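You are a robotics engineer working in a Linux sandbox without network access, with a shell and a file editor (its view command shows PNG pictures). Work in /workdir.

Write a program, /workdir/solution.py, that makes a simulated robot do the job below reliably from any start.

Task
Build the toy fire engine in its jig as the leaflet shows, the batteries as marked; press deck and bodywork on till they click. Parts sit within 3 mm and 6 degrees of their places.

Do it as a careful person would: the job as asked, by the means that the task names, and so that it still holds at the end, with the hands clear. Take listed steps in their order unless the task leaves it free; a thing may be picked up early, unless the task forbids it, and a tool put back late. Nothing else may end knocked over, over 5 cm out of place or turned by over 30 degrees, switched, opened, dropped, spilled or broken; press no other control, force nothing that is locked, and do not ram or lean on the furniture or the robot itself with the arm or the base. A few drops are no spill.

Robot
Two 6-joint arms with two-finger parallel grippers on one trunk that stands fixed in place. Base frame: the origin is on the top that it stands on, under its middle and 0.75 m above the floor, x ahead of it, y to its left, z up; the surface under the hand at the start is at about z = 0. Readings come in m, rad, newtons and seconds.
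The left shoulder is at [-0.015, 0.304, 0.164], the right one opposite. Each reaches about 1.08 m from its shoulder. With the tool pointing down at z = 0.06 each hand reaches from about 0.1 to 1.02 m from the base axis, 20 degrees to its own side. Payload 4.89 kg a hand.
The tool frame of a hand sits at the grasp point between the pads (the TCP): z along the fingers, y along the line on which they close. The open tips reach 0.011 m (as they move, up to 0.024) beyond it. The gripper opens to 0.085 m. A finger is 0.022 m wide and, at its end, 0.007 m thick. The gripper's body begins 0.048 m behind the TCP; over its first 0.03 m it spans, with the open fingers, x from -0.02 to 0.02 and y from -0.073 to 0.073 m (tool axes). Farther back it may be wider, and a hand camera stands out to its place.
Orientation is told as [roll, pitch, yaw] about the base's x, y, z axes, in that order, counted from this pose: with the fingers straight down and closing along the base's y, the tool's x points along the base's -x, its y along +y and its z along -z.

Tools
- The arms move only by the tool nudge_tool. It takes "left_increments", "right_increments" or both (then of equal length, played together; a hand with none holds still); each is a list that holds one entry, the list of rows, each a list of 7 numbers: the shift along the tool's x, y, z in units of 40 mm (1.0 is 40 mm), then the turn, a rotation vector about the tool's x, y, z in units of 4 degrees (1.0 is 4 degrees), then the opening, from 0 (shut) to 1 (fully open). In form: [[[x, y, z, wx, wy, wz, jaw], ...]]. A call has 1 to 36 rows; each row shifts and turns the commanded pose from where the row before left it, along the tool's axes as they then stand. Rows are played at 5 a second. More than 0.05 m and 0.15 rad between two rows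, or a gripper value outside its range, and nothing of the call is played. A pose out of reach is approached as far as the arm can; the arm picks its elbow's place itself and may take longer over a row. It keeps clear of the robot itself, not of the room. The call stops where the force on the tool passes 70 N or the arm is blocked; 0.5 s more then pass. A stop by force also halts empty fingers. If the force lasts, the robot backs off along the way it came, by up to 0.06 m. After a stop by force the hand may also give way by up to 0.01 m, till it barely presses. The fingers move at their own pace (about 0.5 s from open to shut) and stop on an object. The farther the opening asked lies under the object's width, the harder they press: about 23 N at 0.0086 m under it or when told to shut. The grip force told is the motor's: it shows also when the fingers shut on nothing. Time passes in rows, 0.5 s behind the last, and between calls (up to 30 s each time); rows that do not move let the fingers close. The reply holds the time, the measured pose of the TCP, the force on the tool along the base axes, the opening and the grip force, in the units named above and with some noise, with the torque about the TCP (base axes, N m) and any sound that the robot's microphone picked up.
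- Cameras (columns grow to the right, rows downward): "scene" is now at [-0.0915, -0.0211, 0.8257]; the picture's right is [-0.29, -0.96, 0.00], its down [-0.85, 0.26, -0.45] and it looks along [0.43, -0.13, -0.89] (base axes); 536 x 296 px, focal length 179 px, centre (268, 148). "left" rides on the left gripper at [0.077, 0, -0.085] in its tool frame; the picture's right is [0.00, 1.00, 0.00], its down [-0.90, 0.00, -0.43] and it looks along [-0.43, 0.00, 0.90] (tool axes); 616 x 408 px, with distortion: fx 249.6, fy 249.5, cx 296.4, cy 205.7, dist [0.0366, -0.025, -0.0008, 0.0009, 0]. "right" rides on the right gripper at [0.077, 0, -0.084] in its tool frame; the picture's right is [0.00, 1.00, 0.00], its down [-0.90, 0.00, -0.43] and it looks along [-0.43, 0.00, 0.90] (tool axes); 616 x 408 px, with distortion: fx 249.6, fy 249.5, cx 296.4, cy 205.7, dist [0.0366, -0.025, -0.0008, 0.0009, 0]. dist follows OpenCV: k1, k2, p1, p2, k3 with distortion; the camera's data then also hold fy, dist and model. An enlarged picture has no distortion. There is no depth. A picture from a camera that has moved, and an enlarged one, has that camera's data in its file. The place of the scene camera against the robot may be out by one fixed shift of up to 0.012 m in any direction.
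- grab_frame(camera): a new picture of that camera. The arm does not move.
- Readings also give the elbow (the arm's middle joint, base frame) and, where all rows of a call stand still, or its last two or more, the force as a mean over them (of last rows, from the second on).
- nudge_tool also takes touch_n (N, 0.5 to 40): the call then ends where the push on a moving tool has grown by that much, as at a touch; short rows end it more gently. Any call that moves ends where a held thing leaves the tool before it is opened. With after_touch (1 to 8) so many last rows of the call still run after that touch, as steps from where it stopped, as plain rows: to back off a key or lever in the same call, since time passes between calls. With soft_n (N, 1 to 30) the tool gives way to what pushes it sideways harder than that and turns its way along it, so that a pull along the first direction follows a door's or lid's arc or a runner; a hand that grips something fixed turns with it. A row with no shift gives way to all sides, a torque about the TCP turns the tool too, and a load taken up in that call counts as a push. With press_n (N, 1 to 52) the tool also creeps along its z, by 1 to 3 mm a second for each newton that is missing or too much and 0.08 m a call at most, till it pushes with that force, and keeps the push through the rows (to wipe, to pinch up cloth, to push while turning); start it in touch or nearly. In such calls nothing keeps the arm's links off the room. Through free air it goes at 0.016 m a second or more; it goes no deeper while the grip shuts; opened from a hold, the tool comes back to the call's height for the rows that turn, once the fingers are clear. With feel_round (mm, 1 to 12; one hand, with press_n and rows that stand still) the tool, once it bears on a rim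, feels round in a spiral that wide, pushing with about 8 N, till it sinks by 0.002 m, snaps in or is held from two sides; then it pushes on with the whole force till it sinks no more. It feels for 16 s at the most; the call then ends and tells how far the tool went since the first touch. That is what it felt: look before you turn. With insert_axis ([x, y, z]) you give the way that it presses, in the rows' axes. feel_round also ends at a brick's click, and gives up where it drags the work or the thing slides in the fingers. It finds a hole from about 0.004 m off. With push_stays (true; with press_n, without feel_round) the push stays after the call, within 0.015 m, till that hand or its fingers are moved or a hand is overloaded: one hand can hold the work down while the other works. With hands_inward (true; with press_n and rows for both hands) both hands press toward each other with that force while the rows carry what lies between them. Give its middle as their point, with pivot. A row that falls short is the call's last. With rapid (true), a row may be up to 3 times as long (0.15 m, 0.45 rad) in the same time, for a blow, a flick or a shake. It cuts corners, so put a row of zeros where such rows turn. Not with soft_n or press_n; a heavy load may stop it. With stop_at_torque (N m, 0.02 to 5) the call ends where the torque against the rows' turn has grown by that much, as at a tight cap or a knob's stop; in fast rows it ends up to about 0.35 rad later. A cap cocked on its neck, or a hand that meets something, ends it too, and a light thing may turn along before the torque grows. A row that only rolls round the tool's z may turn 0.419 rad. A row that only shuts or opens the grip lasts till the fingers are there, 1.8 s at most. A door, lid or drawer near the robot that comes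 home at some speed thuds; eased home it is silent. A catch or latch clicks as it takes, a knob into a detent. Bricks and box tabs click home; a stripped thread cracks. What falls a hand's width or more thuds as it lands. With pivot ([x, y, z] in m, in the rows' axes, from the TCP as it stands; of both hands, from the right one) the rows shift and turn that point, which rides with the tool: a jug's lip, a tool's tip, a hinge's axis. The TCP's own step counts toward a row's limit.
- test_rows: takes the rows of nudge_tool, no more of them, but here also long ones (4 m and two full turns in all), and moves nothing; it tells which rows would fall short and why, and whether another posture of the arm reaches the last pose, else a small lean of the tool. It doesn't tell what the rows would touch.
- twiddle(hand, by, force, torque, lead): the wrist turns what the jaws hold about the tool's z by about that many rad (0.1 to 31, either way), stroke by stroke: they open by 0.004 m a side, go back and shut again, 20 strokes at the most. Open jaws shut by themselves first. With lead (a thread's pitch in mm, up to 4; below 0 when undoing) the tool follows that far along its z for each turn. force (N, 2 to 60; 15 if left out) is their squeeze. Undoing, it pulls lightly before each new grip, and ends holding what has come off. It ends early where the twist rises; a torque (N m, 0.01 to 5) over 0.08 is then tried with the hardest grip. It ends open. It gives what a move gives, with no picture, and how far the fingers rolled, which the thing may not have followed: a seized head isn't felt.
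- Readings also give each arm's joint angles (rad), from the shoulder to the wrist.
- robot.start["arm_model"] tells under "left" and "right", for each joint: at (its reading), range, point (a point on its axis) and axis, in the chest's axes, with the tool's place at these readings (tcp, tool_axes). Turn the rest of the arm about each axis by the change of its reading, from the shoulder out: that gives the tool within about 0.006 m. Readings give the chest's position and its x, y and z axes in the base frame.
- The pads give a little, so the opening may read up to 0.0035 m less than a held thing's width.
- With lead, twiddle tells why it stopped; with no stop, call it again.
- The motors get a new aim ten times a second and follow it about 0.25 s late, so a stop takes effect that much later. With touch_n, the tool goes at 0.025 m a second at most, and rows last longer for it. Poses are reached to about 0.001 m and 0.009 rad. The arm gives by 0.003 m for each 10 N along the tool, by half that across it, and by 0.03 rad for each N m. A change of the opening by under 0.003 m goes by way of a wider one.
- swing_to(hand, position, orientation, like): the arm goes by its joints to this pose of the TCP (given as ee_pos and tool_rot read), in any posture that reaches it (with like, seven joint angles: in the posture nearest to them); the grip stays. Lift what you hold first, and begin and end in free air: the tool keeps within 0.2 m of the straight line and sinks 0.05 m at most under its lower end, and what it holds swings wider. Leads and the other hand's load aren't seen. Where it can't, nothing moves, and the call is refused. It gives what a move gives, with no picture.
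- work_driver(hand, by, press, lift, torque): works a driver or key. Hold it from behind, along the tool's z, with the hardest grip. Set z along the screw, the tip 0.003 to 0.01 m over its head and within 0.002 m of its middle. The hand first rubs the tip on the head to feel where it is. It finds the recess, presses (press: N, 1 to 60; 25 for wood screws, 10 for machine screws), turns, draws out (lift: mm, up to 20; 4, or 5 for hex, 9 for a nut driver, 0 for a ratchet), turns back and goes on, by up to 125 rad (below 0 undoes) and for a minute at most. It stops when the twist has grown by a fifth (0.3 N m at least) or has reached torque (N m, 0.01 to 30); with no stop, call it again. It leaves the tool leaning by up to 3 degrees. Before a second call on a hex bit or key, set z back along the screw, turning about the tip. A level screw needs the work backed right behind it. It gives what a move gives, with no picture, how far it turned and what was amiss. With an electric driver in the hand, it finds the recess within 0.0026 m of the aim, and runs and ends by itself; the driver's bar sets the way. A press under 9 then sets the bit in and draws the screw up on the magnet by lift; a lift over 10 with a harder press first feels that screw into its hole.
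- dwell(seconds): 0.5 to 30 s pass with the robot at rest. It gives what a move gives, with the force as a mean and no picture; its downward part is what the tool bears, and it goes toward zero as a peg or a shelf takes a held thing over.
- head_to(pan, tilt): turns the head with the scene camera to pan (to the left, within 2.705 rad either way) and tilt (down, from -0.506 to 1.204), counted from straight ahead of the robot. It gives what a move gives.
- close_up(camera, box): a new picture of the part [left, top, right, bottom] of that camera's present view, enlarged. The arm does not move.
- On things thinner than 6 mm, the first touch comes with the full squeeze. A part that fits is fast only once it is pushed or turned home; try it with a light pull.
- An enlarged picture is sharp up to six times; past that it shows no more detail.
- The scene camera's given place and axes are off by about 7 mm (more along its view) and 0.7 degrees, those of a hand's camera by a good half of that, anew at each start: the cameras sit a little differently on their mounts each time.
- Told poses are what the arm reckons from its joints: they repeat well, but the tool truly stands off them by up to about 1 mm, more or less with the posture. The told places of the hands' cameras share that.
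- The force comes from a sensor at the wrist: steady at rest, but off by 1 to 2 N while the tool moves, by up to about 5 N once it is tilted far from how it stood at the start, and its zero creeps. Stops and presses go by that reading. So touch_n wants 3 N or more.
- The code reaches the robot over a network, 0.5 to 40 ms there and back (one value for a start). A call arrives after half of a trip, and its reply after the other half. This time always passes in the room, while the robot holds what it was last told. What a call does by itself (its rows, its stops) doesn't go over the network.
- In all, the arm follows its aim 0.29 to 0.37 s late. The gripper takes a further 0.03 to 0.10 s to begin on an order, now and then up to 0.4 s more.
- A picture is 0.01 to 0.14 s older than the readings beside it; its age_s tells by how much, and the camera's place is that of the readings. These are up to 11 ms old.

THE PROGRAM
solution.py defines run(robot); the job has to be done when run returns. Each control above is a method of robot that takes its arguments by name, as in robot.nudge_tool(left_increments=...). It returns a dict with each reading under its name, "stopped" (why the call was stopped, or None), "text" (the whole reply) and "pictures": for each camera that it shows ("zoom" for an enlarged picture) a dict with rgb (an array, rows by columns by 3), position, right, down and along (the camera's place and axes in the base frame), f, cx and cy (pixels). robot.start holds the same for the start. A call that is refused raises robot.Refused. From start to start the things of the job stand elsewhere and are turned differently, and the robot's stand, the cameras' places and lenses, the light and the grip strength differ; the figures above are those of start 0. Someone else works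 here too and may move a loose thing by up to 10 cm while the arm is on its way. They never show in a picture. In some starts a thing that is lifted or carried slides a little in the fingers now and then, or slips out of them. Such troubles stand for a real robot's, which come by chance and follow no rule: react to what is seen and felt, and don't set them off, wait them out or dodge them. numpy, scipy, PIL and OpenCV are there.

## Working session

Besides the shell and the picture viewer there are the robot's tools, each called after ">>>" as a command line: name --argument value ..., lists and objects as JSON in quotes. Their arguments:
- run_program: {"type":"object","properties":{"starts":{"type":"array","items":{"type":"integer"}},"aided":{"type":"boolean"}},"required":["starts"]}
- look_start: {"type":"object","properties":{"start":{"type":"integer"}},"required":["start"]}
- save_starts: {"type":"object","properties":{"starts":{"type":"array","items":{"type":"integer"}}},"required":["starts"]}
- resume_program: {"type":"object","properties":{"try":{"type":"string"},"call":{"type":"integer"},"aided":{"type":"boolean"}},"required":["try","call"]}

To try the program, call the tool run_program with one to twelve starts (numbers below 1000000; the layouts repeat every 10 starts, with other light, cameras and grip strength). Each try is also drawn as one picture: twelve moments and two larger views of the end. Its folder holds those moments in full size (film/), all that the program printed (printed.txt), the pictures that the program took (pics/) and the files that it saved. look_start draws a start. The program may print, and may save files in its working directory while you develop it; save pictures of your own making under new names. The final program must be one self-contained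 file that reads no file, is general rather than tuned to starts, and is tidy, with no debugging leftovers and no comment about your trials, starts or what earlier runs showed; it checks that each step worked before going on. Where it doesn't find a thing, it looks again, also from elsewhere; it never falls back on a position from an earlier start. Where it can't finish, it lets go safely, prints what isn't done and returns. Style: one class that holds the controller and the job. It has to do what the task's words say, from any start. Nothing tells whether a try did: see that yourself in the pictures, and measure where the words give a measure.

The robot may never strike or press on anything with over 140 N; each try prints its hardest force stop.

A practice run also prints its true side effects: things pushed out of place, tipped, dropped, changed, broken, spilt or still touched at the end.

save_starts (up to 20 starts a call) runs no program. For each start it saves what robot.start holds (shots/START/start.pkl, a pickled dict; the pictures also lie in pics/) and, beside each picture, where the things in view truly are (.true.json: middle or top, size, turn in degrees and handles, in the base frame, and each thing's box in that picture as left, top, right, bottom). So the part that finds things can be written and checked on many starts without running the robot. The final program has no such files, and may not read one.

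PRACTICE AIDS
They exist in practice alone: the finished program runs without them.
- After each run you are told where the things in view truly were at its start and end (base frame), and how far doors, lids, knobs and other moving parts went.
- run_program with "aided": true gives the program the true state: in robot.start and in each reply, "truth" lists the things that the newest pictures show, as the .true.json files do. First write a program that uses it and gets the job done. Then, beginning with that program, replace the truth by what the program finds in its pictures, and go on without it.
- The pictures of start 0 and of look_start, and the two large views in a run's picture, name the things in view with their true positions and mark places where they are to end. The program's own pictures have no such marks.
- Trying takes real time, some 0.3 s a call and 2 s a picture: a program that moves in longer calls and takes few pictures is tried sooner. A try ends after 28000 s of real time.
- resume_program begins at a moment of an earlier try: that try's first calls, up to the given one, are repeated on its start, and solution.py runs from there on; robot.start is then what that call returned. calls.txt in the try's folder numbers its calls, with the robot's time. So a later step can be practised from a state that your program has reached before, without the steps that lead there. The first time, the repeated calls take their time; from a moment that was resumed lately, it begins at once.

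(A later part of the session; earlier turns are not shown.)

View /workdir/dev/v.png

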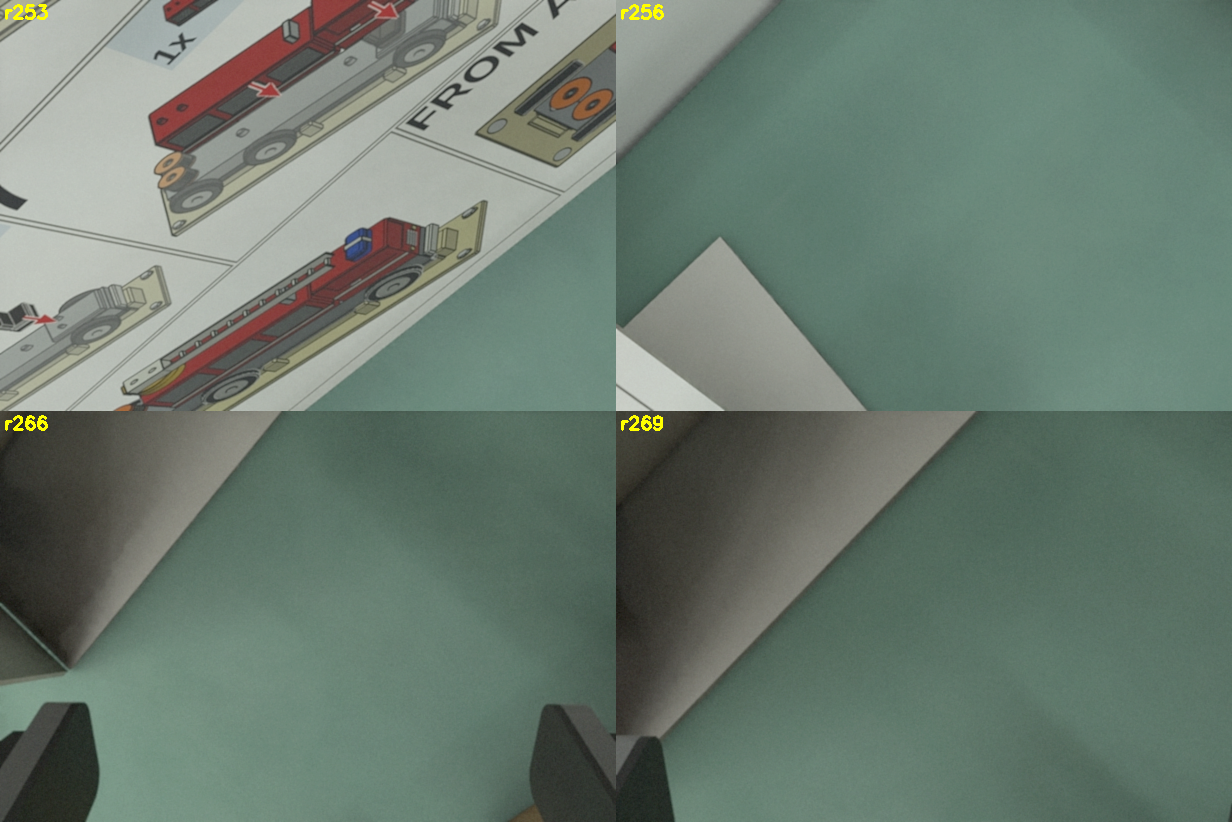

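```bash
cd /workdir; ls; ls src dev runs; wc -l src/*.py; cat src/a_geom.py src/b_parts.py
```

```text
dev
pics
runs
shots
solution.py
src
src_bak1
start0
dev:
__pycache__
_all.py
b1.pkl
b1.py
ba.py
cal5.pkl
e1.py
env.py
f1.py
harness.py
j1.py
lay.py
lefts.png
mfit.py
mk.py
o1.txt
o2.txt
photo.py
pk.py
r1.pkl
r1.py
r2.py
r3.py
r4.py
reach.py
rights.png
s1.py
s2.py
s3.py
s4.py
s5.py
s6.py
s7.py
scenes.png
sheet.py
show.py
t1.py
t2.py
t3.py
t4.py
t5.py
t6.py
top.py
v.png
vis0.py
w.py
world0.pkl
world1.pkl
world2.pkl
world3.pkl
world4.pkl
world5.pkl
world6.pkl
world7.pkl
world8.pkl
world9.pkl
xl.py

runs:
002_start1
003_start3
004_start3
005_start3
006_start3
008_start100
008_start101
008_start102
008_start103
008_start104
008_start105
008_start106
008_start107
008_start108
008_start109
009_start2
009_start4
010_start2
011_start0
011_start1
011_start2
011_start4
012_start2
012_start3
013_start0
013_start1
013_start3
013_start4
014_start0
014_start1
014_start3
014_start4
014_start5
014_start6
014_start7
014_start9
state_000.pkl

src:
a_geom.py
b_parts.py
c_vision.py
d_find.py
e_arm.py
f_job.py
g_do.py
  154 src/a_geom.py
  132 src/b_parts.py
  191 src/c_vision.py
  230 src/d_find.py
  252 src/e_arm.py
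  406 src/f_job.py
  284 src/g_do.py
 1649 total
import itertools
from copy import copy
from functools import lru_cache
from types import SimpleNamespace as Record

import cv2
import numpy as np
from numpy.linalg import inv, norm
from scipy.optimize import least_squares
from scipy.spatial import ConvexHull
from scipy.spatial.transform import Rotation

MM = 1e-3
PI = np.pi
QUARTER = np.array([[0, 1], [-1, 0]])


# ---------------------------------------------------------------- poses (4 x 4 matrices)

def pose(xyz=(0, 0, 0), turn=(0, 0, 0)):
    m = np.eye(4)
    m[:3, :3] = cv2.Rodrigues(np.array(turn, float))[0]
    m[:3, 3] = xyz
    return m


def twist(six):
    return pose(six[:3], six[3:])


def flat(x=0., y=0., z=0., yaw=0.):
    return pose((x, y, z), (0, 0, yaw))


def moved(m, points):
    return np.asarray(points) @ m[:3, :3].T + m[:3, 3]


def turn_of(m):
    return cv2.Rodrigues(np.ascontiguousarray(m[:3, :3]))[0].ravel()


def yaw_of(m):
    """Heading of a part or of the tool, told by its y axis."""
    return np.arctan2(-m[0, 1], m[1, 1])


def wrap(angle):
    return (angle + PI) % (2 * PI) - PI


def shifted(m, xyz):
    return pose(xyz) @ m


def between(a, b, share):
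    return shifted(a @ pose(turn=turn_of(inv(a) @ b) * share), (b - a)[:3, 3] * share)


# ---------------------------------------------------------------- shapes from convex solids (mm)

def block(x0, x1, y0, y1, z0, z1, bevel=0., drop=None):
    """A box; its top edges are bevelled inward by bevel (one figure, or one for each side)."""
    b = np.broadcast_to(bevel, 4)
    drop = b.max() if drop is None else drop
    points = list(itertools.product((x0, x1), (y0, y1), (z0, z1 - drop)))
    if drop:
        points += itertools.product((x0 + b[0], x1 - b[1]), (y0 + b[2], y1 - b[3]), (z1,))
    return np.array(points, float)


def rounded(x0, x1, y0, y1, z0, z1, c):
    """A box with all its edges chamfered by c."""
    corners = np.array(list(itertools.product((x0, x1), (y0, y1), (z0, z1))), float)
    inward = np.sign(corners.mean(0) - corners) * c
    return np.concatenate([corners + inward * (1 - axis) for axis in np.eye(3)])


def lathe(a, b, profile, axis='z', sides=24):
    """A turned solid round an axis through (a, b), from its (radius, height) profile."""
    t = np.arange(sides) * 2 * PI / sides
    points = np.concatenate([np.stack([a + r * np.cos(t), b + r * np.sin(t), np.full(sides, float(h))], 1)
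                             for r, h in profile])
    return points[:, {'z': [0, 1, 2], 'y': [0, 2, 1], 'x': [2, 0, 1]}[axis]]


def peg(x, y, z0, z1, radius, tip=1.):
    return lathe(x, y, [(radius, z0), (radius, z1 - 1.5 * tip), (radius - tip, z1)], sides=18)


def mirrored(solid, x=False, y=False):
    return [solid * (sx, sy, 1) for sx in (1, -1)[:1 + x] for sy in (1, -1)[:1 + y]]


def along_edges(edges, spacing):
    return np.concatenate([np.linspace(a, b, int(norm(b - a) / spacing) + 2)[:-1] for a, b in edges])


def convex(corners, colour):
    """A convex solid (in m) with its face planes, its edges and the normals of the faces beside each edge."""
    corners = corners * MM
    hull = ConvexHull(corners)
    eq = hull.equations
    pairs = [(i, j, k) for i, beside in enumerate(hull.neighbors) for j, k in enumerate(beside)
             if k > i and eq[i, :3] @ eq[k, :3] < .9999]
    return Record(corners=corners, colour=colour,
                  planes=eq[np.unique(np.round(eq, 5) + 0., axis=0, return_index=True)[1]],
                  edges=np.array([corners[np.delete(hull.simplices[i], j)] for i, j, _ in pairs]),
                  flanks=np.array([eq[[i, k], :3] for i, _, k in pairs]))


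def shape(*groups):
    """A rigid thing from (colour, [corners of a convex solid in mm, ...]) groups."""
    solids = [convex(corners, colour) for colour, group in groups for corners in group]
    corners = np.concatenate([solid.corners for solid in solids])
    edges = np.concatenate([solid.edges for solid in solids])
    outline = np.concatenate([corners, along_edges(edges, 5 * MM)])
    return Record(solids=solids, corners=corners, low=corners.min(0), high=corners.max(0), edges=edges,
                  boxes=np.array([(solid.corners.min(0), solid.corners.max(0)) for solid in solids]),
                  flanks=np.concatenate([solid.flanks for solid in solids]),
                  outline=outline[np.unique(np.round(outline / (4 * MM)), axis=0, return_index=True)[1]])


def middle_of(body, place):
    return moved(place, (body.low + body.high) / 2)


def joined(scene):
    """One shape from several (shape, pose)."""
    return shape(*[(solid.colour, [moved(place, solid.corners) / MM]) for body, place in scene
                   for solid in body.solids])


def within(points, low, high):
    return points[np.flatnonzero(cv2.inRange(points[None], low, high))]


def gap(points, scene, limit):
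    """The least distance from the points to a scene of (shape, pose); limit where all are farther."""
    for body, place in scene:
        middle = middle_of(body, place)
        half = np.abs(place[:3, :3]) @ (body.high - body.low) / 2 + limit
        near = within(points, middle - half, middle + half)
        if not len(near):
            continue
        near = (near - place[:3, 3]) @ place[:3, :3]
        boxes = body.boxes + [[-limit], [limit]]
        for index in np.flatnonzero(((boxes[:, 0] < near.max(0)) & (boxes[:, 1] > near.min(0))).all(1)):
            planes, close = body.solids[index].planes, within(near, *boxes[index])
            limit = np.maximum((planes[:, :3] @ close.T + planes[:, 3:]).max(0),
                               norm(close - np.clip(close, *body.boxes[index]), axis=1)).min(initial=limit)
            if not limit:
                return 0.
    return limit


# ---------------------------------------------------------------- the kit (mm; x is the front, z = 0 the underside)

MAT, CREAM, STEEL, WHITE = (105, 150, 122), (240, 232, 175), (150, 150, 150), (222, 222, 216)
GREY, DARK, CLOTH, BLACK, HOSE = (150, 152, 158), (85, 83, 84), (60, 56, 56), (38, 38, 38), (190, 185, 165)
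RED, ORANGE, YELLOW, GREEN, BLUE = (195, 38, 38), (225, 115, 45), (230, 195, 45), (28, 125, 82), (35, 70, 200)

AXLES_X, BAY_X, BAY_Y, MARK_X, FLOOR = (-114, -42, 100), -77.5, 14, 15, 4


def chassis_solids():
    solids = [block(-123, 130, -25.1, 25.1, 0, FLOOR), block(-130, -123, -6, 25.1, 0, FLOOR),
              block(-130, -123, -25.1, -18, 0, FLOOR), peg(-122, 14, FLOOR, 29.7, 3), peg(119, 0, FLOOR, 29.7, 3),
              block(-31.7, -28.7, -10, 10, FLOOR, 10, (.3, 1, .3, .3), 1.5),
              block(86.7, 89.7, -10, 10, FLOOR, 10, (1, .3, .3, .3), 1.5)]
    one_side = [block(-130, 130, 25.1, 28, 0, 8.8),
                *[block(x0, x1, y, y + 3, FLOOR, 10, (.3, .3, 1, .3), 1.5)
                  for x0, x1, y in ((-28, -5, 13.7), (32, 48, 13.7), (53, 86, 10.7))],
                block(BAY_X - 25, BAY_X + 25, BAY_Y + 7.6, BAY_Y + 10.5, FLOOR, 8.8, (.3, .3, 1, .3), 1.5),
                block(BAY_X - 25, BAY_X + 25, BAY_Y - 10.6, BAY_Y - 7.7, FLOOR, 8.8, (.3, .3, .3, 1), 1.5),
                block(BAY_X + 25.7, BAY_X + 28.7, BAY_Y - 8, BAY_Y + 8, FLOOR, 15.9, (1, .3, .3, .3), 1.5),
                block(BAY_X - 28.7, BAY_X - 25.7, BAY_Y - 8, BAY_Y + 8, FLOOR, 15.9, (.3, 1, .3, .3), 1.5)]
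    for x in AXLES_X:
        one_side += [block(x - 7, x + 7, 19, 24.4, FLOOR, 10.4),
                     block(x - 7, x - 2.3, 19, 24.4, FLOOR, 21.2, (.5, 2.2, 1.3, 1.3), 2.2),
                     block(x + 2.3, x + 7, 19, 24.4, FLOOR, 21.2, (2.2, .5, 1.3, 1.3), 2.2)]
    return solids + [half for solid in one_side for half in mirrored(solid, y=True)]


def spot(x, y, z, radius):
    """The mouth of a hole in a level face."""
    return lathe(x, y, [(radius, z), (radius, z + .1)])


SHAPES = dict(
    jig=shape(
        (CREAM, [block(-158, 158, -52, 52, 0, 7.3), block(-130.7, 130.7, -24.2, 24.2, 7, 22, 1),
                 block(-130.7, -123.7, -17.2, -6.9, 21, 29, (0, 1.5, 1.5, 1.5), 3),
                 *mirrored(block(130.9, 139, -20, 20, 7, 29, (3, 1, 1.5, 1.5), 3), x=True),
                 *mirrored(block(-18, -6, 28.7, 36.8, 7, 29.3, (1.5, 1.5, 3, 0), 3), y=True),
                 *mirrored(block(62, 74, 28.7, 36.8, 7, 29.3, (1.5, 1.5, 3, 0), 3), y=True)]),
        (STEEL, mirrored(lathe(148.3, 41, [(5.7, 7), (5.7, 8.5)]), True, True))),
    chassis=shape(
        (DARK, chassis_solids()),
        (WHITE, [bar for x in (BAY_X - MARK_X, BAY_X + MARK_X)
                 for bar in mirrored(block(x - 4.7, x + 4.7, BAY_Y - 1.1, BAY_Y + 1.1, FLOOR, FLOOR + .1), y=True)])),
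    axle=shape(
        (BLACK, mirrored(lathe(0, 21.7, [(19.7, 29), (21.7, 31), (21.7, 41), (19.7, 43)], 'y', 32), y=True)),
        (WHITE, [lathe(0, 21.7, [(5.6, -10.2), (5.6, 10.2)], 'y')]),
        (STEEL, [lathe(0, 21.7, [(1.5, -29), (1.5, 29)], 'y', 18),
                 *mirrored(lathe(0, 21.7, [(13.4, 43), (13.4, 43.3)], 'y'), y=True)])),
    battery=shape(
        (GREEN, [lathe(0, 7, [(7, -24.7), (7, 9.9)], 'x')]),
        (WHITE, [lathe(0, 7, [(7, 9.9), (7, 23.7)], 'x')]),
        (STEEL, [lathe(0, 7, [(5.6, -24.9), (5.6, -24.7)], 'x'), lathe(0, 7, [(2.7, 23.7), (2.7, 25)], 'x')])),
    gearbox=shape((BLACK, [block(-57, 21, -12.8, 12.8, 0, 21.4, 1), block(21, 57, -9.8, 9.8, 0, 21.4, 1)])),
    deck=shape(
        (GREY, [block(-130, 130, -28, 28, 0, 21), block(71.6, 127.2, -25.1, 25.1, 21, 27.3, 1.5),
                peg(-52, 0, 21, 28.5, 3), peg(48.4, 0, 21, 28.5, 3),
                *mirrored(peg(-110.5, 14.5, 21, 35, 2.5), y=True), *mirrored(peg(88.8, 11, 27.3, 32.7, 2.5), y=True)]),
        (WHITE, [block(130, 136, -28, 28, 2, 12, 1)]),
        (BLACK, [spot(-122, 14, 21, 3.2)])),
    reel=shape(
        (ORANGE, [lathe(0, 0, [(13, 0), (13, 2)], sides=32), lathe(0, 0, [(13, 17.6), (13, 19.6)], sides=32)]),
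        (HOSE, [lathe(0, 0, [(12.3, 2), (12.3, 17.6)], sides=32)])),
    seat=shape((CLOTH, [rounded(-11, 11, -20, 20, 0, 9.4, 1), rounded(-11, 11, -20, 20, 9.4, 15, 2),
                        rounded(-11, -4, -20, 20, 13, 33, 2)])),
    tank=shape(
        (RED, [block(-71, 71, -28, 28, 0, 44, 1), peg(-59, 0, 44, 51, 2.5), peg(-41, 0, 44, 51, 2.5)]),
        (WHITE, [block(54, 60, -13, 13, 44, 58)])),
    cab=shape((RED, [block(-31, 31, -28, 28, 0, 52, 1.5), *mirrored(peg(13, 13, 52, 58.5, 2.5), y=True)])),
    turntable=shape((YELLOW, [lathe(0, 0, [(19, 0), (19, 13.2), (18.2, 14)], sides=32), peg(-6, 0, 14, 21, 2.5),
                              peg(9, 0, 14, 21, 2.5), block(-18, -14.5, -8, 8, 14, 24, .8)])),
    lightbar=shape(
        (BLUE, [rounded(-7, 7, -22, 22, 0, 8.2, 1), rounded(-7, 7, -22, 22, 8.2, 15, 2.5)]),
        (WHITE, [block(-7.2, 7.2, -4, 4, 8.2, 15.3)])),
    ladder=shape(
        (WHITE, [block(-82, -51, -13, 13, 0, 12), *mirrored(block(-51, 82, 9.9, 13, 0, 12), y=True),
                 *[block(x - 1.5, x + 1.5, -9.9, 9.9, 0, 3.5) for x in range(-40, 78, 13)]]),
        (DARK, [spot(-74, 0, 12, 3), spot(-59, 0, 12, 3)])))


# ---------------------------------------------------------------- the leaflet

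def step(name, on, x, y, z, entry, click=False):
    """A part's place on the one that carries it; entry is how far above that place it first meets a guide."""
    return Record(name=name, kind=name.split()[-1], on=on, seat=flat(x * MM, y * MM, z * MM), entry=entry * MM,
                  click=click)


STEPS = [step('chassis', 'jig', 0, 0, 22, 7.3),
         *[step(name + ' axle', 'chassis', x, 0, -9.8, 10.8) for name, x in zip(('rear', 'middle', 'front'), AXLES_X)],
         step('left battery', 'chassis', BAY_X, BAY_Y, FLOOR, 11.9),
         step('right battery', 'chassis', BAY_X, -BAY_Y, FLOOR, 11.9),
         step('gearbox', 'chassis', 29, 0, FLOOR, 6),
         step('deck', 'chassis', 0, 0, 9, 21, click=True),
         step('left reel', 'deck', -110.5, 14.5, 21, 14), step('right reel', 'deck', -110.5, -14.5, 21, 14),
         step('seat', 'deck', 88.8, 0, 27.3, 5.4),
         step('tank', 'deck', -7, 0, 21, 7.5, click=True), step('cab', 'deck', 99, 0, 21, 39.3, click=True),
         step('turntable', 'tank', -50, 0, 44, 7, click=True), step('lightbar', 'cab', 13, 0, 52, 6.5, click=True),
         step('ladder', 'turntable', 68, 0, 14, 7, click=True)]


# (turn that leaves a part as it is, cost of gripping it so)
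ALIKE = dict(
    axle=[(flat(yaw=flip) @ flat(z=.0217) @ pose(turn=(0, spin, 0)) @ flat(z=-.0217), 6 * spin ** 2 + abs(spin))
          for flip in (0, PI) for spin in np.radians([0, 15, -15, 30, -30])],
    reel=[(flat(yaw=k * PI / 6), 0) for k in range(12)], lightbar=[(flat(), 0), (flat(yaw=PI), 0)])

# The ways up in which a part may come to lie: upright, on its back, on its sides and on its ends.
WAYS_UP = [pose(turn=PI / 2 * np.array(quarters))
           for quarters in ((0, 0, 0), (2, 0, 0), (1, 0, 0), (-1, 0, 0), (0, 1, 0), (0, -1, 0))]


def tidied(kind, place):
    """The pose with a rolling part's top turned up, and with a part that lies flat on the mat set exactly so."""
    body = SHAPES[kind]
    middle = pose(middle_of(body, flat()))
    if kind in ('axle', 'battery'):
        axis = np.eye(3)[int(kind == 'axle')]
        up = place[2, :3]
        place = place @ middle @ pose(turn=axis * np.arctan2(np.cross((0, 0, 1), up) @ axis, up[2])) @ inv(middle)
    up = max(WAYS_UP, key=lambda way: way[2, :3] @ place[2, :3])[2, :3]
    level = place @ middle @ pose(turn=np.cross(up, place[2, :3])) @ inv(middle)
    level = shifted(level, (0, 0, -moved(level, body.corners)[:, 2].min()))
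    return level if misplaced(body, place, level) < 2.5 * MM else place


def misplaced(body, a, b):
    """How far the corners of a thing at one pose lie from those at another, at the most."""
    return norm(moved(a, body.corners) - moved(b, body.corners), axis=1).max()
```

```bash
cd /workdir; cat src/c_vision.py
```

```text
# ---------------------------------------------------------------- fitting shapes to pictures

def tone(rgb):
    """Brightness and two hues on a log scale, so that steps do not depend on exposure or colour cast."""
    mix = np.array([[.33, 1.4, 0], [.34, -1.4, -.7], [.33, 0, .7]], np.float32)
    return np.log(np.asarray(rgb, np.float32) + 16) @ mix


def as_view(picture, mount=np.eye(4), hidden_by=()):
    """A picture without distortion and its camera's pose; mount corrects the pose that the robot tells."""
    rgb, f = np.asarray(picture['rgb']), picture['f']
    centre = np.array([picture['cx'], picture['cy']]) - .5
    if picture.get('dist') is not None:
        lens, pinhole = (np.array([[f, 0, centre[0]], [0, fy, centre[1]], [0, 0, 1]])
                         for fy in (picture.get('fy', f), f))
        maps = cv2.initUndistortRectifyMap(lens, np.array(picture['dist']), None, pinhole, rgb.shape[1::-1],
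                                           cv2.CV_32FC1)
        rgb = cv2.remap(rgb, *maps, cv2.INTER_LINEAR, borderMode=cv2.BORDER_REPLICATE)
    u, _, v = np.linalg.svd(np.array([picture['right'], picture['down'], picture['along']]).T)
    told = pose(picture['position'])
    told[:3, :3] = u @ v
    return Record(rgb=rgb, tone=cv2.GaussianBlur(tone(rgb), (0, 0), .7), f=f, centre=centre, told=told,
                  size=np.array(rgb.shape[1::-1]), camera=told @ mount, hidden_by=list(hidden_by))


def coarser(view, place, pixel):
    """The view shrunk till a pixel spans so many mm at place; never enlarged."""
    scale = norm(place[:3, 3] - view.camera[:3, 3]) / view.f / (pixel * MM)
    if scale > .9:
        return view
    small = cv2.resize(view.rgb, None, fx=scale, fy=scale, interpolation=cv2.INTER_AREA)
    return Record(**dict(vars(view), rgb=small, tone=cv2.GaussianBlur(tone(small), (0, 0), .6), f=view.f * scale,
                         centre=(view.centre + .5) * scale - .5, size=np.array(small.shape[1::-1])))


def project(view, points):
    seen = moved(inv(view.camera), points)
    return view.f * seen[..., :2] / np.maximum(seen[..., 2:], 1e-3) + view.centre


def in_frame(view, pixels, border=3):
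    return ((pixels >= border) & (pixels <= view.size - 1 - border)).all(-1)


def cast(view, scene, pixels):
    """Depth and expected colour at these pixels, in a scene of (shape, pose) on the mat."""
    rays = np.column_stack([(pixels - view.centre) / view.f, np.ones(len(pixels))])
    depth = np.full(len(rays), np.inf)
    colour = np.tile(np.array(MAT, float), (len(rays), 1))
    for body, place in scene:
        local = inv(place) @ view.camera
        way = rays @ local[:3, :3].T
        for solid in body.solids:
            seen = (solid.corners - local[:3, 3]) @ local[:3, :3]
            seen = seen[:, :2] / np.maximum(seen[:, 2:], 1e-3)
            near = np.flatnonzero(((rays[:, :2] >= seen.min(0)) & (rays[:, :2] <= seen.max(0))).all(1))
            if not len(near):
                continue
            normals = solid.planes[:, :3]
            slope = way[near] @ normals.T + 1e-12
            t = -(normals @ local[:3, 3] + solid.planes[:, 3]) / slope
            entry = np.where(slope < 0, t, -1)
            face, entry = entry.argmax(1), entry.max(1)
            hit = (entry > 0) & (entry < np.where(slope > 0, t, np.inf).min(1)) & (entry < depth[near])
            depth[near[hit]] = entry[hit]
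            shade = .55 + .45 * np.clip(normals[face[hit]] @ place[2, :3], -.3, 1)
            colour[near[hit]] = np.outer(shade, solid.colour)
    return depth, colour


def visible_edges(view, body, place, others=(), spacing=4.):
    """Points on the edges that the camera should see, each with its direction and its expected colour step."""
    a, b = body.edges.transpose(1, 0, 2)
    facing = np.einsum('ekj,ej->ek', body.flanks, moved(inv(place), view.camera[:3, 3]) - a) > 0
    sharp = body.flanks.prod(1).sum(1) < .92
    a, b = body.edges[(facing[:, 0] != facing[:, 1]) | (sharp & facing.all(1))].transpose(1, 0, 2)
    span = project(view, moved(place, b)) - project(view, moved(place, a))
    length = norm(span, axis=1) + 1e-9
    count = np.clip(np.round(length / spacing), 1, 300).astype(int)
    of = np.repeat(np.arange(len(a)), count)
    along = (np.arange(len(of)) - (np.cumsum(count) - count)[of] + .5) / count[of]
    points = a[of] + (b - a)[of] * along[:, None]
    pixels = project(view, moved(place, points))
    depth = moved(inv(view.camera) @ place, points)[:, 2]
    inside = (depth > .03) & in_frame(view, pixels)
    of, points, pixels, depth = of[inside], points[inside], pixels[inside], depth[inside]
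    across = (span / length[:, None])[of] @ QUARTER
    nearest, colour = cast(view, [(body, place), *others],
                           np.concatenate([pixels + k * across for k in (-.8, 0, .8)]))
    nearest = np.minimum(nearest.reshape(3, -1)[1], cast(view, view.hidden_by, pixels)[0])
    colour = tone(colour).reshape(3, -1, 3)
    step = colour[2] - colour[0]
    contrast = norm(step, axis=1)
    weight = np.minimum(1, length / count / spacing)[of] * np.minimum(1, contrast / .5)
    keep = (nearest > depth - .3 * MM) & (contrast > .15)
    return Record(points=points[keep], across=across[keep], weight=weight[keep],
                  step=step[keep] / contrast[keep, None])


def edge_profiles(view, edges, place, reach):
    """How strongly the picture steps as expected, at each whole pixel from -reach to reach across the edges."""
    line = (project(view, moved(place, edges.points))[:, None]
            + np.arange(-reach - 1, reach + 2)[:, None] * edges.across[:, None])
    total = sum(cv2.remap(view.tone, (line + k * edges.across[:, None] @ QUARTER).astype(np.float32), None,
                          cv2.INTER_LINEAR, borderMode=cv2.BORDER_REPLICATE) for k in (-1.5, 0, 1.5))
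    return np.einsum('nkc,nc->nk', total[:, 2:] - total[:, :-2], edges.step) / 3


def edge_offsets(view, edges, place, reach):
    """For each edge point, how far off (pixels) the matching step lies and how clear it is (0 to 1)."""
    g = edge_profiles(view, edges, place, reach + 1)
    offsets = np.arange(-reach, reach + 1)
    left, mid, right = g[:, :-2], g[:, 1:-1], g[:, 2:]
    clear = np.where((mid >= left) & (mid > right) & (mid > .04), mid / (np.abs(mid) + .15), 0)
    at = np.arange(len(g)), (clear * np.exp(-(offsets / reach) ** 2)).argmax(1)
    fraction = .5 * (left - right)[at] / np.minimum((left - 2 * mid + right)[at], -1e-6)
    return offsets[at[1]] + np.clip(fraction, -1, 1), clear[at]


def edge_slopes(view, edges, place, frame):
    """Pixels that each edge point moves across its edge, for a shift along or a turn about the frame's axes."""
    seen, frame = moved(inv(view.camera) @ place, edges.points), inv(view.camera) @ frame
    g = np.column_stack([edges.across, -(edges.across * seen[:, :2]).sum(1) / seen[:, 2]]) * view.f / seen[:, 2:]
    return np.hstack([g @ frame[:3, :3], np.cross(seen - frame[:3, 3], g) @ frame[:3, :3]])


def search(view, body, place, spans, others=(), pivot=np.eye(4)):
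    """The best pose on a grid round place; spans are its half sizes along and about the pivot's axes."""
    view = coarser(view, place, 1.)
    edges = visible_edges(view, body, place, others)
    if len(edges.weight) < 8:
        return place
    slopes = edge_slopes(view, edges, place, place @ pivot)
    travel = np.abs(slopes).max(0) * spans
    steps = np.array(list(itertools.product(*[span * np.linspace(-1, 1, 2 * min(int(pixels / 1.5), 10) + 1)
                                              if pixels >= 1.5 else [0.] for span, pixels in zip(spans, travel)])))
    reach = int(travel.sum()) + 2
    g = np.maximum(edge_profiles(view, edges, place, reach), 0)
    g = cv2.blur(g / (g + .15), (3, 1)) * edges.weight[:, None]
    score = sum(row[np.round(steps @ slope).astype(int) + reach] for row, slope in zip(g, slopes))
    return place @ pivot @ twist(steps[np.argmax(score)]) @ inv(pivot)


def robust_step(slopes, offsets, weight, reach, spread, so_far):
    """Least squares that ignores stray edges and keeps within the spread of where the fit began."""
    step, stiff = np.zeros(len(spread)), np.diag(1 / (np.array(spread, float) + 1e-7) ** 2)
    for _ in range(5):
        w = weight / (1 + ((offsets - slopes @ step) / (.6 * reach)) ** 2) ** 2
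        step = np.linalg.solve(slopes.T @ (slopes * w[:, None]) + 4 * stiff,
                               slopes.T @ (w * offsets) - 4 * stiff @ so_far)
    return step


def fit(views, body, place, spread, others=(), pivot=np.eye(4), pixels=(1., .5, .25)):
    """The pose refined from coarse to fine, and the share of its edges that the pictures bear out."""
    so_far, shares = np.zeros(6), []
    for pixel in pixels:
        levels = [coarser(view, place, pixel) for view in views]
        levels = [(level, visible_edges(level, body, place, others)) for level in levels]
        levels = [(level, edges) for level, edges in levels if len(edges.weight) >= 8]
        if not levels:
            return place, 0.
        for reach in (3, 2, 2):
            found = [(*edge_offsets(level, edges, place, reach), edge_slopes(level, edges, place, place @ pivot),
                      edges.weight) for level, edges in levels]
            offsets, clear, slopes, weight = map(np.concatenate, zip(*found))
            step = robust_step(slopes, offsets, weight * clear, reach, spread, so_far)
            so_far += step
            place = place @ pivot @ twist(step) @ inv(pivot)
        shares.append(np.average(clear * np.exp(-(offsets - slopes @ step) ** 2 / 2), weights=weight))
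    return place, float(np.mean(shares))


def share_in_sight(view, body, place):
    points = moved(place, body.outline)
    pixels = project(view, points)
    clear = cast(view, view.hidden_by, pixels)[0] > moved(inv(view.camera), points)[:, 2]
    return np.mean(in_frame(view, pixels) & clear)


def solve_mount(seen, jig, doubt):
    """The camera's error on its mount and the jig's pose, from (told camera pose, jig as that camera saw it)."""
    def misfit(x):
        errors = [inv(jig @ flat(*x[6:8], 0, x[8])) @ told @ twist(x[:6]) @ local for told, local in seen]
        return np.concatenate([*[np.append(e[:3, 3] / (.5 * MM), turn_of(e) / (.015, .002, .001)) for e in errors],
                               x[:3] / .005, x[3:6] / .004, x[6:] / doubt])

    x = least_squares(misfit, np.zeros(9), x_scale=.01).x
    return twist(x[:6]), jig @ flat(*x[6:8], 0, x[8])
```

```bash
cd /workdir; cat src/d_find.py
```

```text
# ---------------------------------------------------------------- finding things on the mat

# Tones against the mat's own: lit, in shade and in glare.
PALETTE = dict(
    mat=[(.15, 0, 0), (-.4, .01, 0), (-.8, .03, .01)],
    dark=[(-1.6, .22, .06), (-1.3, .34, .08), (-.8, .34, .08), (-.35, .34, .09)],
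    pale=[(.2, .3, .09), (.65, .33, .07)],
    cream=[(.55, .37, -.06), (.1, .38, -.1)],
    brown=[(-.25, .7, -.15), (-.8, .7, -.12)],
    red=[(-.4, 1.9, .04), (.15, 1.1, .05), (-1, 1.5, .05)],
    orange=[(.1, 1.15, -.4), (-.35, 1.05, -.35), (.35, .85, -.2), (.5, .68, -.1)],
    yellow=[(.2, .55, -.52), (-.3, .5, -.5), (.5, .45, -.3)],
    green=[(-.45, -.9, -.1), (-.2, -.45, -.05), (-.9, -.5, -.05)],
    blue=[(-.4, -.45, .6), (0, -.15, .45), (-.9, -.1, .5), (.2, .05, .3)])

# For each kind, large ones first: the hues that it shows, the colour of its shape that shows them, and into how
# many headings a full turn is split when telling its front from its back.
LOOKS = dict(jig=('cream pale', CREAM, 2), tank=('red', RED, 2), deck=('pale', GREY, 2),
             chassis=('dark pale', DARK, 2), ladder=('pale', WHITE, 2), cab=('red', RED, 8),
             gearbox=('dark', BLACK, 2), axle=('dark', BLACK, 1), battery=('green', GREEN, 2),
             turntable=('yellow', YELLOW, 12), reel=('orange', ORANGE, 1), lightbar=('blue', BLUE, 3),
             seat=('dark', CLOTH, 10))

TWINS = dict(dark=(DARK, BLACK, CLOTH), pale=(GREY, WHITE, STEEL, HOSE, CREAM, DARK))   # colours of one hue
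REST = 5 * MM       # how high the batteries lie on their rests

CELL, BENCH_CORNER, BENCH_CELLS = 3 * MM, np.array([-.12, -1.35]), (290, 900)
BENCH = BENCH_CORNER + CELL * np.moveaxis(np.indices(BENCH_CELLS), 0, -1)


def silhouette(view, scene, colours=None):
    """1 where a scene of (shape, pose) shows in the picture, or shows these colours, and a little round it."""
    mask = np.zeros(view.size[::-1], np.uint8)
    solids = [(moved(place, np.concatenate([solid.corners, solid.edges.mean(1)])), solid.colour)
              for body, place in scene for solid in body.solids]
    for points, colour in sorted(solids, key=lambda solid: solid[0][:, 2].max()):
        points = points[moved(inv(view.camera), points)[:, 2] > .02]
        if len(points) > 2:
            cv2.fillConvexPoly(mask, cv2.convexHull(np.round(project(view, points)).astype(np.int32)),
                               int(colours is None or colour in colours))
    return cv2.dilate(mask, np.ones((5, 5)))


def hue_shares(view):
    """For each hue of the palette, a picture of how far each pixel has it; all zero where no mat is in sight."""
    t = view.tone
    greenish = t[(t[..., 1] < -.2) & (t[..., 1] > -.6) & (t[..., 2] < 0)]
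    if len(greenish) < .03 * t[..., 0].size:
        return {hue: np.zeros_like(t[..., 0]) for hue in PALETTE}
    t = t - np.median(greenish, 0)
    miss = {hue: np.min([(((t - shade) * (.35, 1, 1.6)).astype(np.float32) ** 2).sum(-1) for shade in shades], 0)
            for hue, shades in PALETTE.items()}
    least = np.min(list(miss.values()), 0)
    near = {hue: np.exp((least - value) / .015) for hue, value in miss.items()}
    seen = (1 - silhouette(view, view.hidden_by)) / sum(near.values())
    return {hue: share * seen for hue, share in near.items()}


def from_above(view, picture, height=0.):
    """A picture laid onto the bench's grid, true to scale for what lies at this height."""
    cells = np.array([(0, CELL, BENCH_CORNER[0]), (CELL, 0, BENCH_CORNER[1]), (0, 0, height), (0, 0, 1)])
    lens = np.array([(view.f, 0, view.centre[0]), (0, view.f, view.centre[1]), (0, 0, 1)])
    return cv2.warpPerspective(picture.astype(np.float32), lens @ inv(view.camera)[:3] @ cells, BENCH_CELLS[::-1],
                               flags=cv2.INTER_LINEAR | cv2.WARP_INVERSE_MAP)


def footprint(scene):
    """The cells of the bench that a scene of (shape, pose) covers."""
    mask = np.zeros(BENCH_CELLS, np.uint8)
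    for body, place in scene:
        for solid in body.solids:
            cells = (moved(place, solid.corners)[:, :2] - BENCH_CORNER)[:, ::-1] / CELL
            cv2.fillConvexPoly(mask, cv2.convexHull(np.round(cells).astype(np.int32)), 1)
    return mask > 0


def stencil(kind, place):
    """The kind's coloured outline from above, and a rim round it, on the bench's grid."""
    corners = [moved(place, solid.corners)[:, 1::-1] for solid in SHAPES[kind].solids
               if solid.colour == LOOKS[kind][1]]
    half = int(np.abs(np.concatenate(corners)).max() / CELL) + 6
    fine = np.zeros((4 * (2 * half + 1),) * 2, np.uint8)
    for points in corners:
        cv2.fillConvexPoly(fine, cv2.convexHull(np.round(4 * (points / CELL + half) + 1.5).astype(np.int32)), 1)
    rim = cv2.dilate(fine, cv2.getStructuringElement(cv2.MORPH_ELLIPSE, (25, 25))) - fine
    masks = [cv2.resize(m.astype(np.float32), (2 * half + 1,) * 2, interpolation=cv2.INTER_AREA) for m in (fine, rim)]
    return [mask / mask.sum() for mask in masks]


def candidates(view, kind, known, zone, most=4):
    """(score, pose) within the zone where the hues suggest such a thing as it was laid out, the known ones aside."""
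    body, hues, lie = SHAPES[kind], LOOKS[kind][0].split(), flat(z=REST * (kind == 'battery'))
    height = min(.7 * moved(lie, body.corners)[:, 2].max(), 7 * MM if kind == 'jig' else 1)
    new = 1 - silhouette(view, known)
    own = from_above(view, new * sum(view.shares[hue] for hue in hues), height)
    foreign = from_above(view, new * sum(share for hue, share in view.shares.items()
                                         if hue not in ('mat', 'cream', *hues)), height)
    left, top, width, depth = cv2.boundingRect(((own > .5) & zone).astype(np.uint8))
    if not width:
        return []
    crop = np.s_[max(top - 9, 0):top + depth + 9, max(left - 9, 0):left + width + 9]
    length = (body.high - body.low).max()
    count = int(np.clip(length / (7 * MM), 8, 36))
    yaws = np.arange(count * (2 if kind == 'battery' else 1)) * PI / count
    scores = []
    for yaw in yaws:
        inside, rim = stencil(kind, flat(yaw=yaw) @ lie)
        scores.append(cv2.filter2D(own[crop], -1, inside, borderType=cv2.BORDER_CONSTANT)
                      - cv2.filter2D(.8 * own[crop] + .4 * foreign[crop], -1, rim, borderType=cv2.BORDER_CONSTANT))
    best, heading, points, found = np.max(scores, 0) * zone[crop], yaws[np.argmax(scores, 0)], BENCH[crop], []
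    while len(found) < most and best.max() > .2:
        at = np.unravel_index(best.argmax(), best.shape)
        found.append((float(best[at]), flat(*points[at], 0, heading[at]) @ lie))
        best[norm(points - points[at], axis=-1) < .45 * length] = 0
    return found


def recognise(view, kind, place, others=(), shift=12 * MM, all_ways=True):
    """The pose near place at which a thing at rest fits the picture best, and how well (0 to 1)."""
    body, ways = SHAPES[kind], LOOKS[kind][2]
    turn = 0 if kind == 'reel' else min(PI / ways if ways > 2 else 1, .012 / (body.high - body.low).max() + .03)
    sway = .05 if kind == 'axle' else 0
    best = place, 0.
    for way in range(ways if all_ways else 1):
        start = flat(*place[:3, 3], 2 * PI * way / ways) @ shifted(place, -place[:3, 3])
        upright = inv(start) @ flat(*start[:3, 3], yaw_of(start))
        start = search(view, body, start, (shift, shift, 0, 0, 0, turn), others, upright)
        spread = (5 * MM, 5 * MM, (2 if sway else .4) * MM, sway, 0, turn)
        best = max(best, fit([view], body, start, spread, others, upright), key=lambda found: found[1])
    return best


def relief(scene):
    """For each cell of the bench, how high a scene of (shape, pose) stands there."""
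    heights = np.zeros(BENCH_CELLS, np.float32)
    solids = [moved(place, solid.corners) for body, place in scene for solid in body.solids]
    for points in sorted(solids, key=lambda points: points[:, 2].max()):
        cells = (points[:, :2] - BENCH_CORNER)[:, ::-1] / CELL
        cv2.fillConvexPoly(heights, cv2.convexHull(np.round(cells).astype(np.int32)), points[:, 2].max())
    return cv2.erode(heights, np.ones((3, 3)))


def sampled(picture, at):
    return cv2.remap(picture, at.astype(np.float32), None, cv2.INTER_LINEAR)


def locate(views, kind, known, zone, swarm=500):
    """(score, pose) for each way up: where a part that has fallen onto the bench or onto the known things would
    best account for the hues that these do not."""
    body, (hues, colour, _) = SHAPES[kind], LOOKS[kind]
    seen = [sum(view.shares.values()).astype(np.float32) for view in views]
    votes = [sum(view.shares[hue] * (2 - silhouette(view, known, TWINS.get(hue, (colour,))))
                 for hue in hues.split()).astype(np.float32) - whole for view, whole in zip(views, seen)]
    rng, heights, middle = np.random.default_rng(0), relief(known), middle_of(body, flat())
    coloured = along_edges(np.concatenate([s.edges for s in body.solids if s.colour == colour]), 2 * MM)
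    points = np.concatenate([rng.choice(coloured, 120), rng.choice(body.outline, 60)]) - middle

    def rest(points, xy):
        """The points let down onto the relief, and how high their origin then lies."""
        points = points + np.pad(xy, ((0, 0), (0, 1)))[:, None]
        z = (sampled(heights, (points[..., :2] - BENCH_CORNER)[..., ::-1] / CELL) - points[..., 2]).max(1)
        return points + z[:, None, None] * (0, 0, 1), z

    def agreement(points):
        at = [project(view, points) for view in views]
        return sum(map(sampled, votes, at)) / np.maximum(sum(map(sampled, seen, at)), 2)

    above = np.dstack([BENCH, heights + (body.high - body.low).min() / 2])
    odds = np.clip(cv2.blur(agreement(above), (3, 3)), 0, 1)[zone] ** 6 + 1e-12
    size, found = norm(body.high - body.low), []
    for way in WAYS_UP:
        xy = rng.choice(BENCH[zone], swarm, p=odds / odds.sum())
        turns = Rotation.from_euler('z', rng.uniform(0, 2 * PI, (swarm, 1))) * Rotation.from_matrix(way[:3, :3])
        for noise in np.geomspace(1, .08, 14):
            placed, z = rest(points @ turns.as_matrix().transpose(0, 2, 1), xy)
            score = agreement(placed[:, :120]).mean(1) - z
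            best = np.argsort(-score)[:swarm // 10]
            result = score[best[0]], pose((*xy[best[0]], z[best[0]]), turns[best[0]].as_rotvec()) @ pose(-middle)
            steps = rng.normal(size=(swarm, 5)) * noise * rng.random((swarm, 1)) * (np.arange(swarm) >= len(best))[:, None]
            xy = xy[np.tile(best, 10)] + steps[:, :2] * size / 6
            turns = Rotation.from_rotvec(steps[:, 2:] * (.25, .25, .4)) * turns[np.tile(best, 10)]
        found.append(result)
    return found


def settle(views, kind, place, others, pixels):
    """The pose near place at which a part fits the pictures best, free to lie at any tilt; and how well."""
    body = SHAPES[kind]
    turn = min(.015 / norm(body.high - body.low), .3)
    return fit(views, body, place, (6 * MM, 6 * MM, 6 * MM, .15, turn, turn), others, pose(middle_of(body, flat())),
               pixels)


def best_fit(views, kind, guesses, others):
    """The best fit to the pictures, and its quality, among these poses and the same ones turned round."""
    body, ways = SHAPES[kind], LOOKS[kind][2]
    starts = [pose(middle) @ flat(yaw=2 * PI * way / ways) @ pose(-middle) @ place for place in guesses
              for middle in [middle_of(body, place)] for way in range(ways)]
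    rough = sorted((settle(views, kind, start, others, (3, 1.5)) for start in starts), key=lambda found: -found[1])
    return max((settle(views, kind, place, others, (1, .5, .25)) for place, _ in rough[:4]), key=lambda found: found[1])


def fixtures(views, known, zone):
    """What stands on the bench besides the known things, as one shape; and the cells that are free of it."""
    vacant, brown, cream, filled = np.zeros((4, *BENCH_CELLS), bool)
    for view in views:
        mine = silhouette(view, known)
        vacant |= from_above(view, np.maximum(view.shares['mat'], mine)) > .5
        brown |= from_above(view, view.shares['brown']) > .5
        cream |= from_above(view, view.shares['cream']) > .5
        filled |= from_above(view, sum(view.shares.values()) * (1 - mine)) > .5
    solids, x, y = [], BENCH[:, 0, 0] / MM, BENCH[0, :, 1] / MM
    behind = np.zeros(BENCH_CELLS, bool)
    for column in range(0, BENCH_CELLS[1], 6):
        strip = np.s_[column:column + 6]
        blocked = np.convolve(vacant[:, strip].mean(1) < .7, np.ones(15))[14:] > 14
        row = np.argmax((blocked & (x > 500)) | (x > 690))
        behind[row - 2:, strip] = True
        lean = 0 if brown[row:row + 8, strip].mean() > .3 else 60
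        solids.append(block(x[row], 800, y[column], y[column] + 18, 0, 270 if lean else 160, (lean, 0, 0, 0),
                            269 if lean else 0))
    things = cv2.morphologyEx((filled & ~vacant & ~behind & zone).astype(np.uint8), cv2.MORPH_OPEN, np.ones((4, 4)))
    count, labels = cv2.connectedComponents(things)
    for label in range(1, count):
        outline = cv2.convexHull(np.float32(BENCH[labels == label] / MM))[:, 0]
        top = 7.8 if cream[labels == label].mean() > .4 else 45
        solids.append(np.array([(*corner, z) for corner in outline for z in (0, top)], float))
    return shape((GREY, solids)), cv2.morphologyEx(vacant.astype(np.uint8), cv2.MORPH_CLOSE, np.ones((4, 4))) > 0
```

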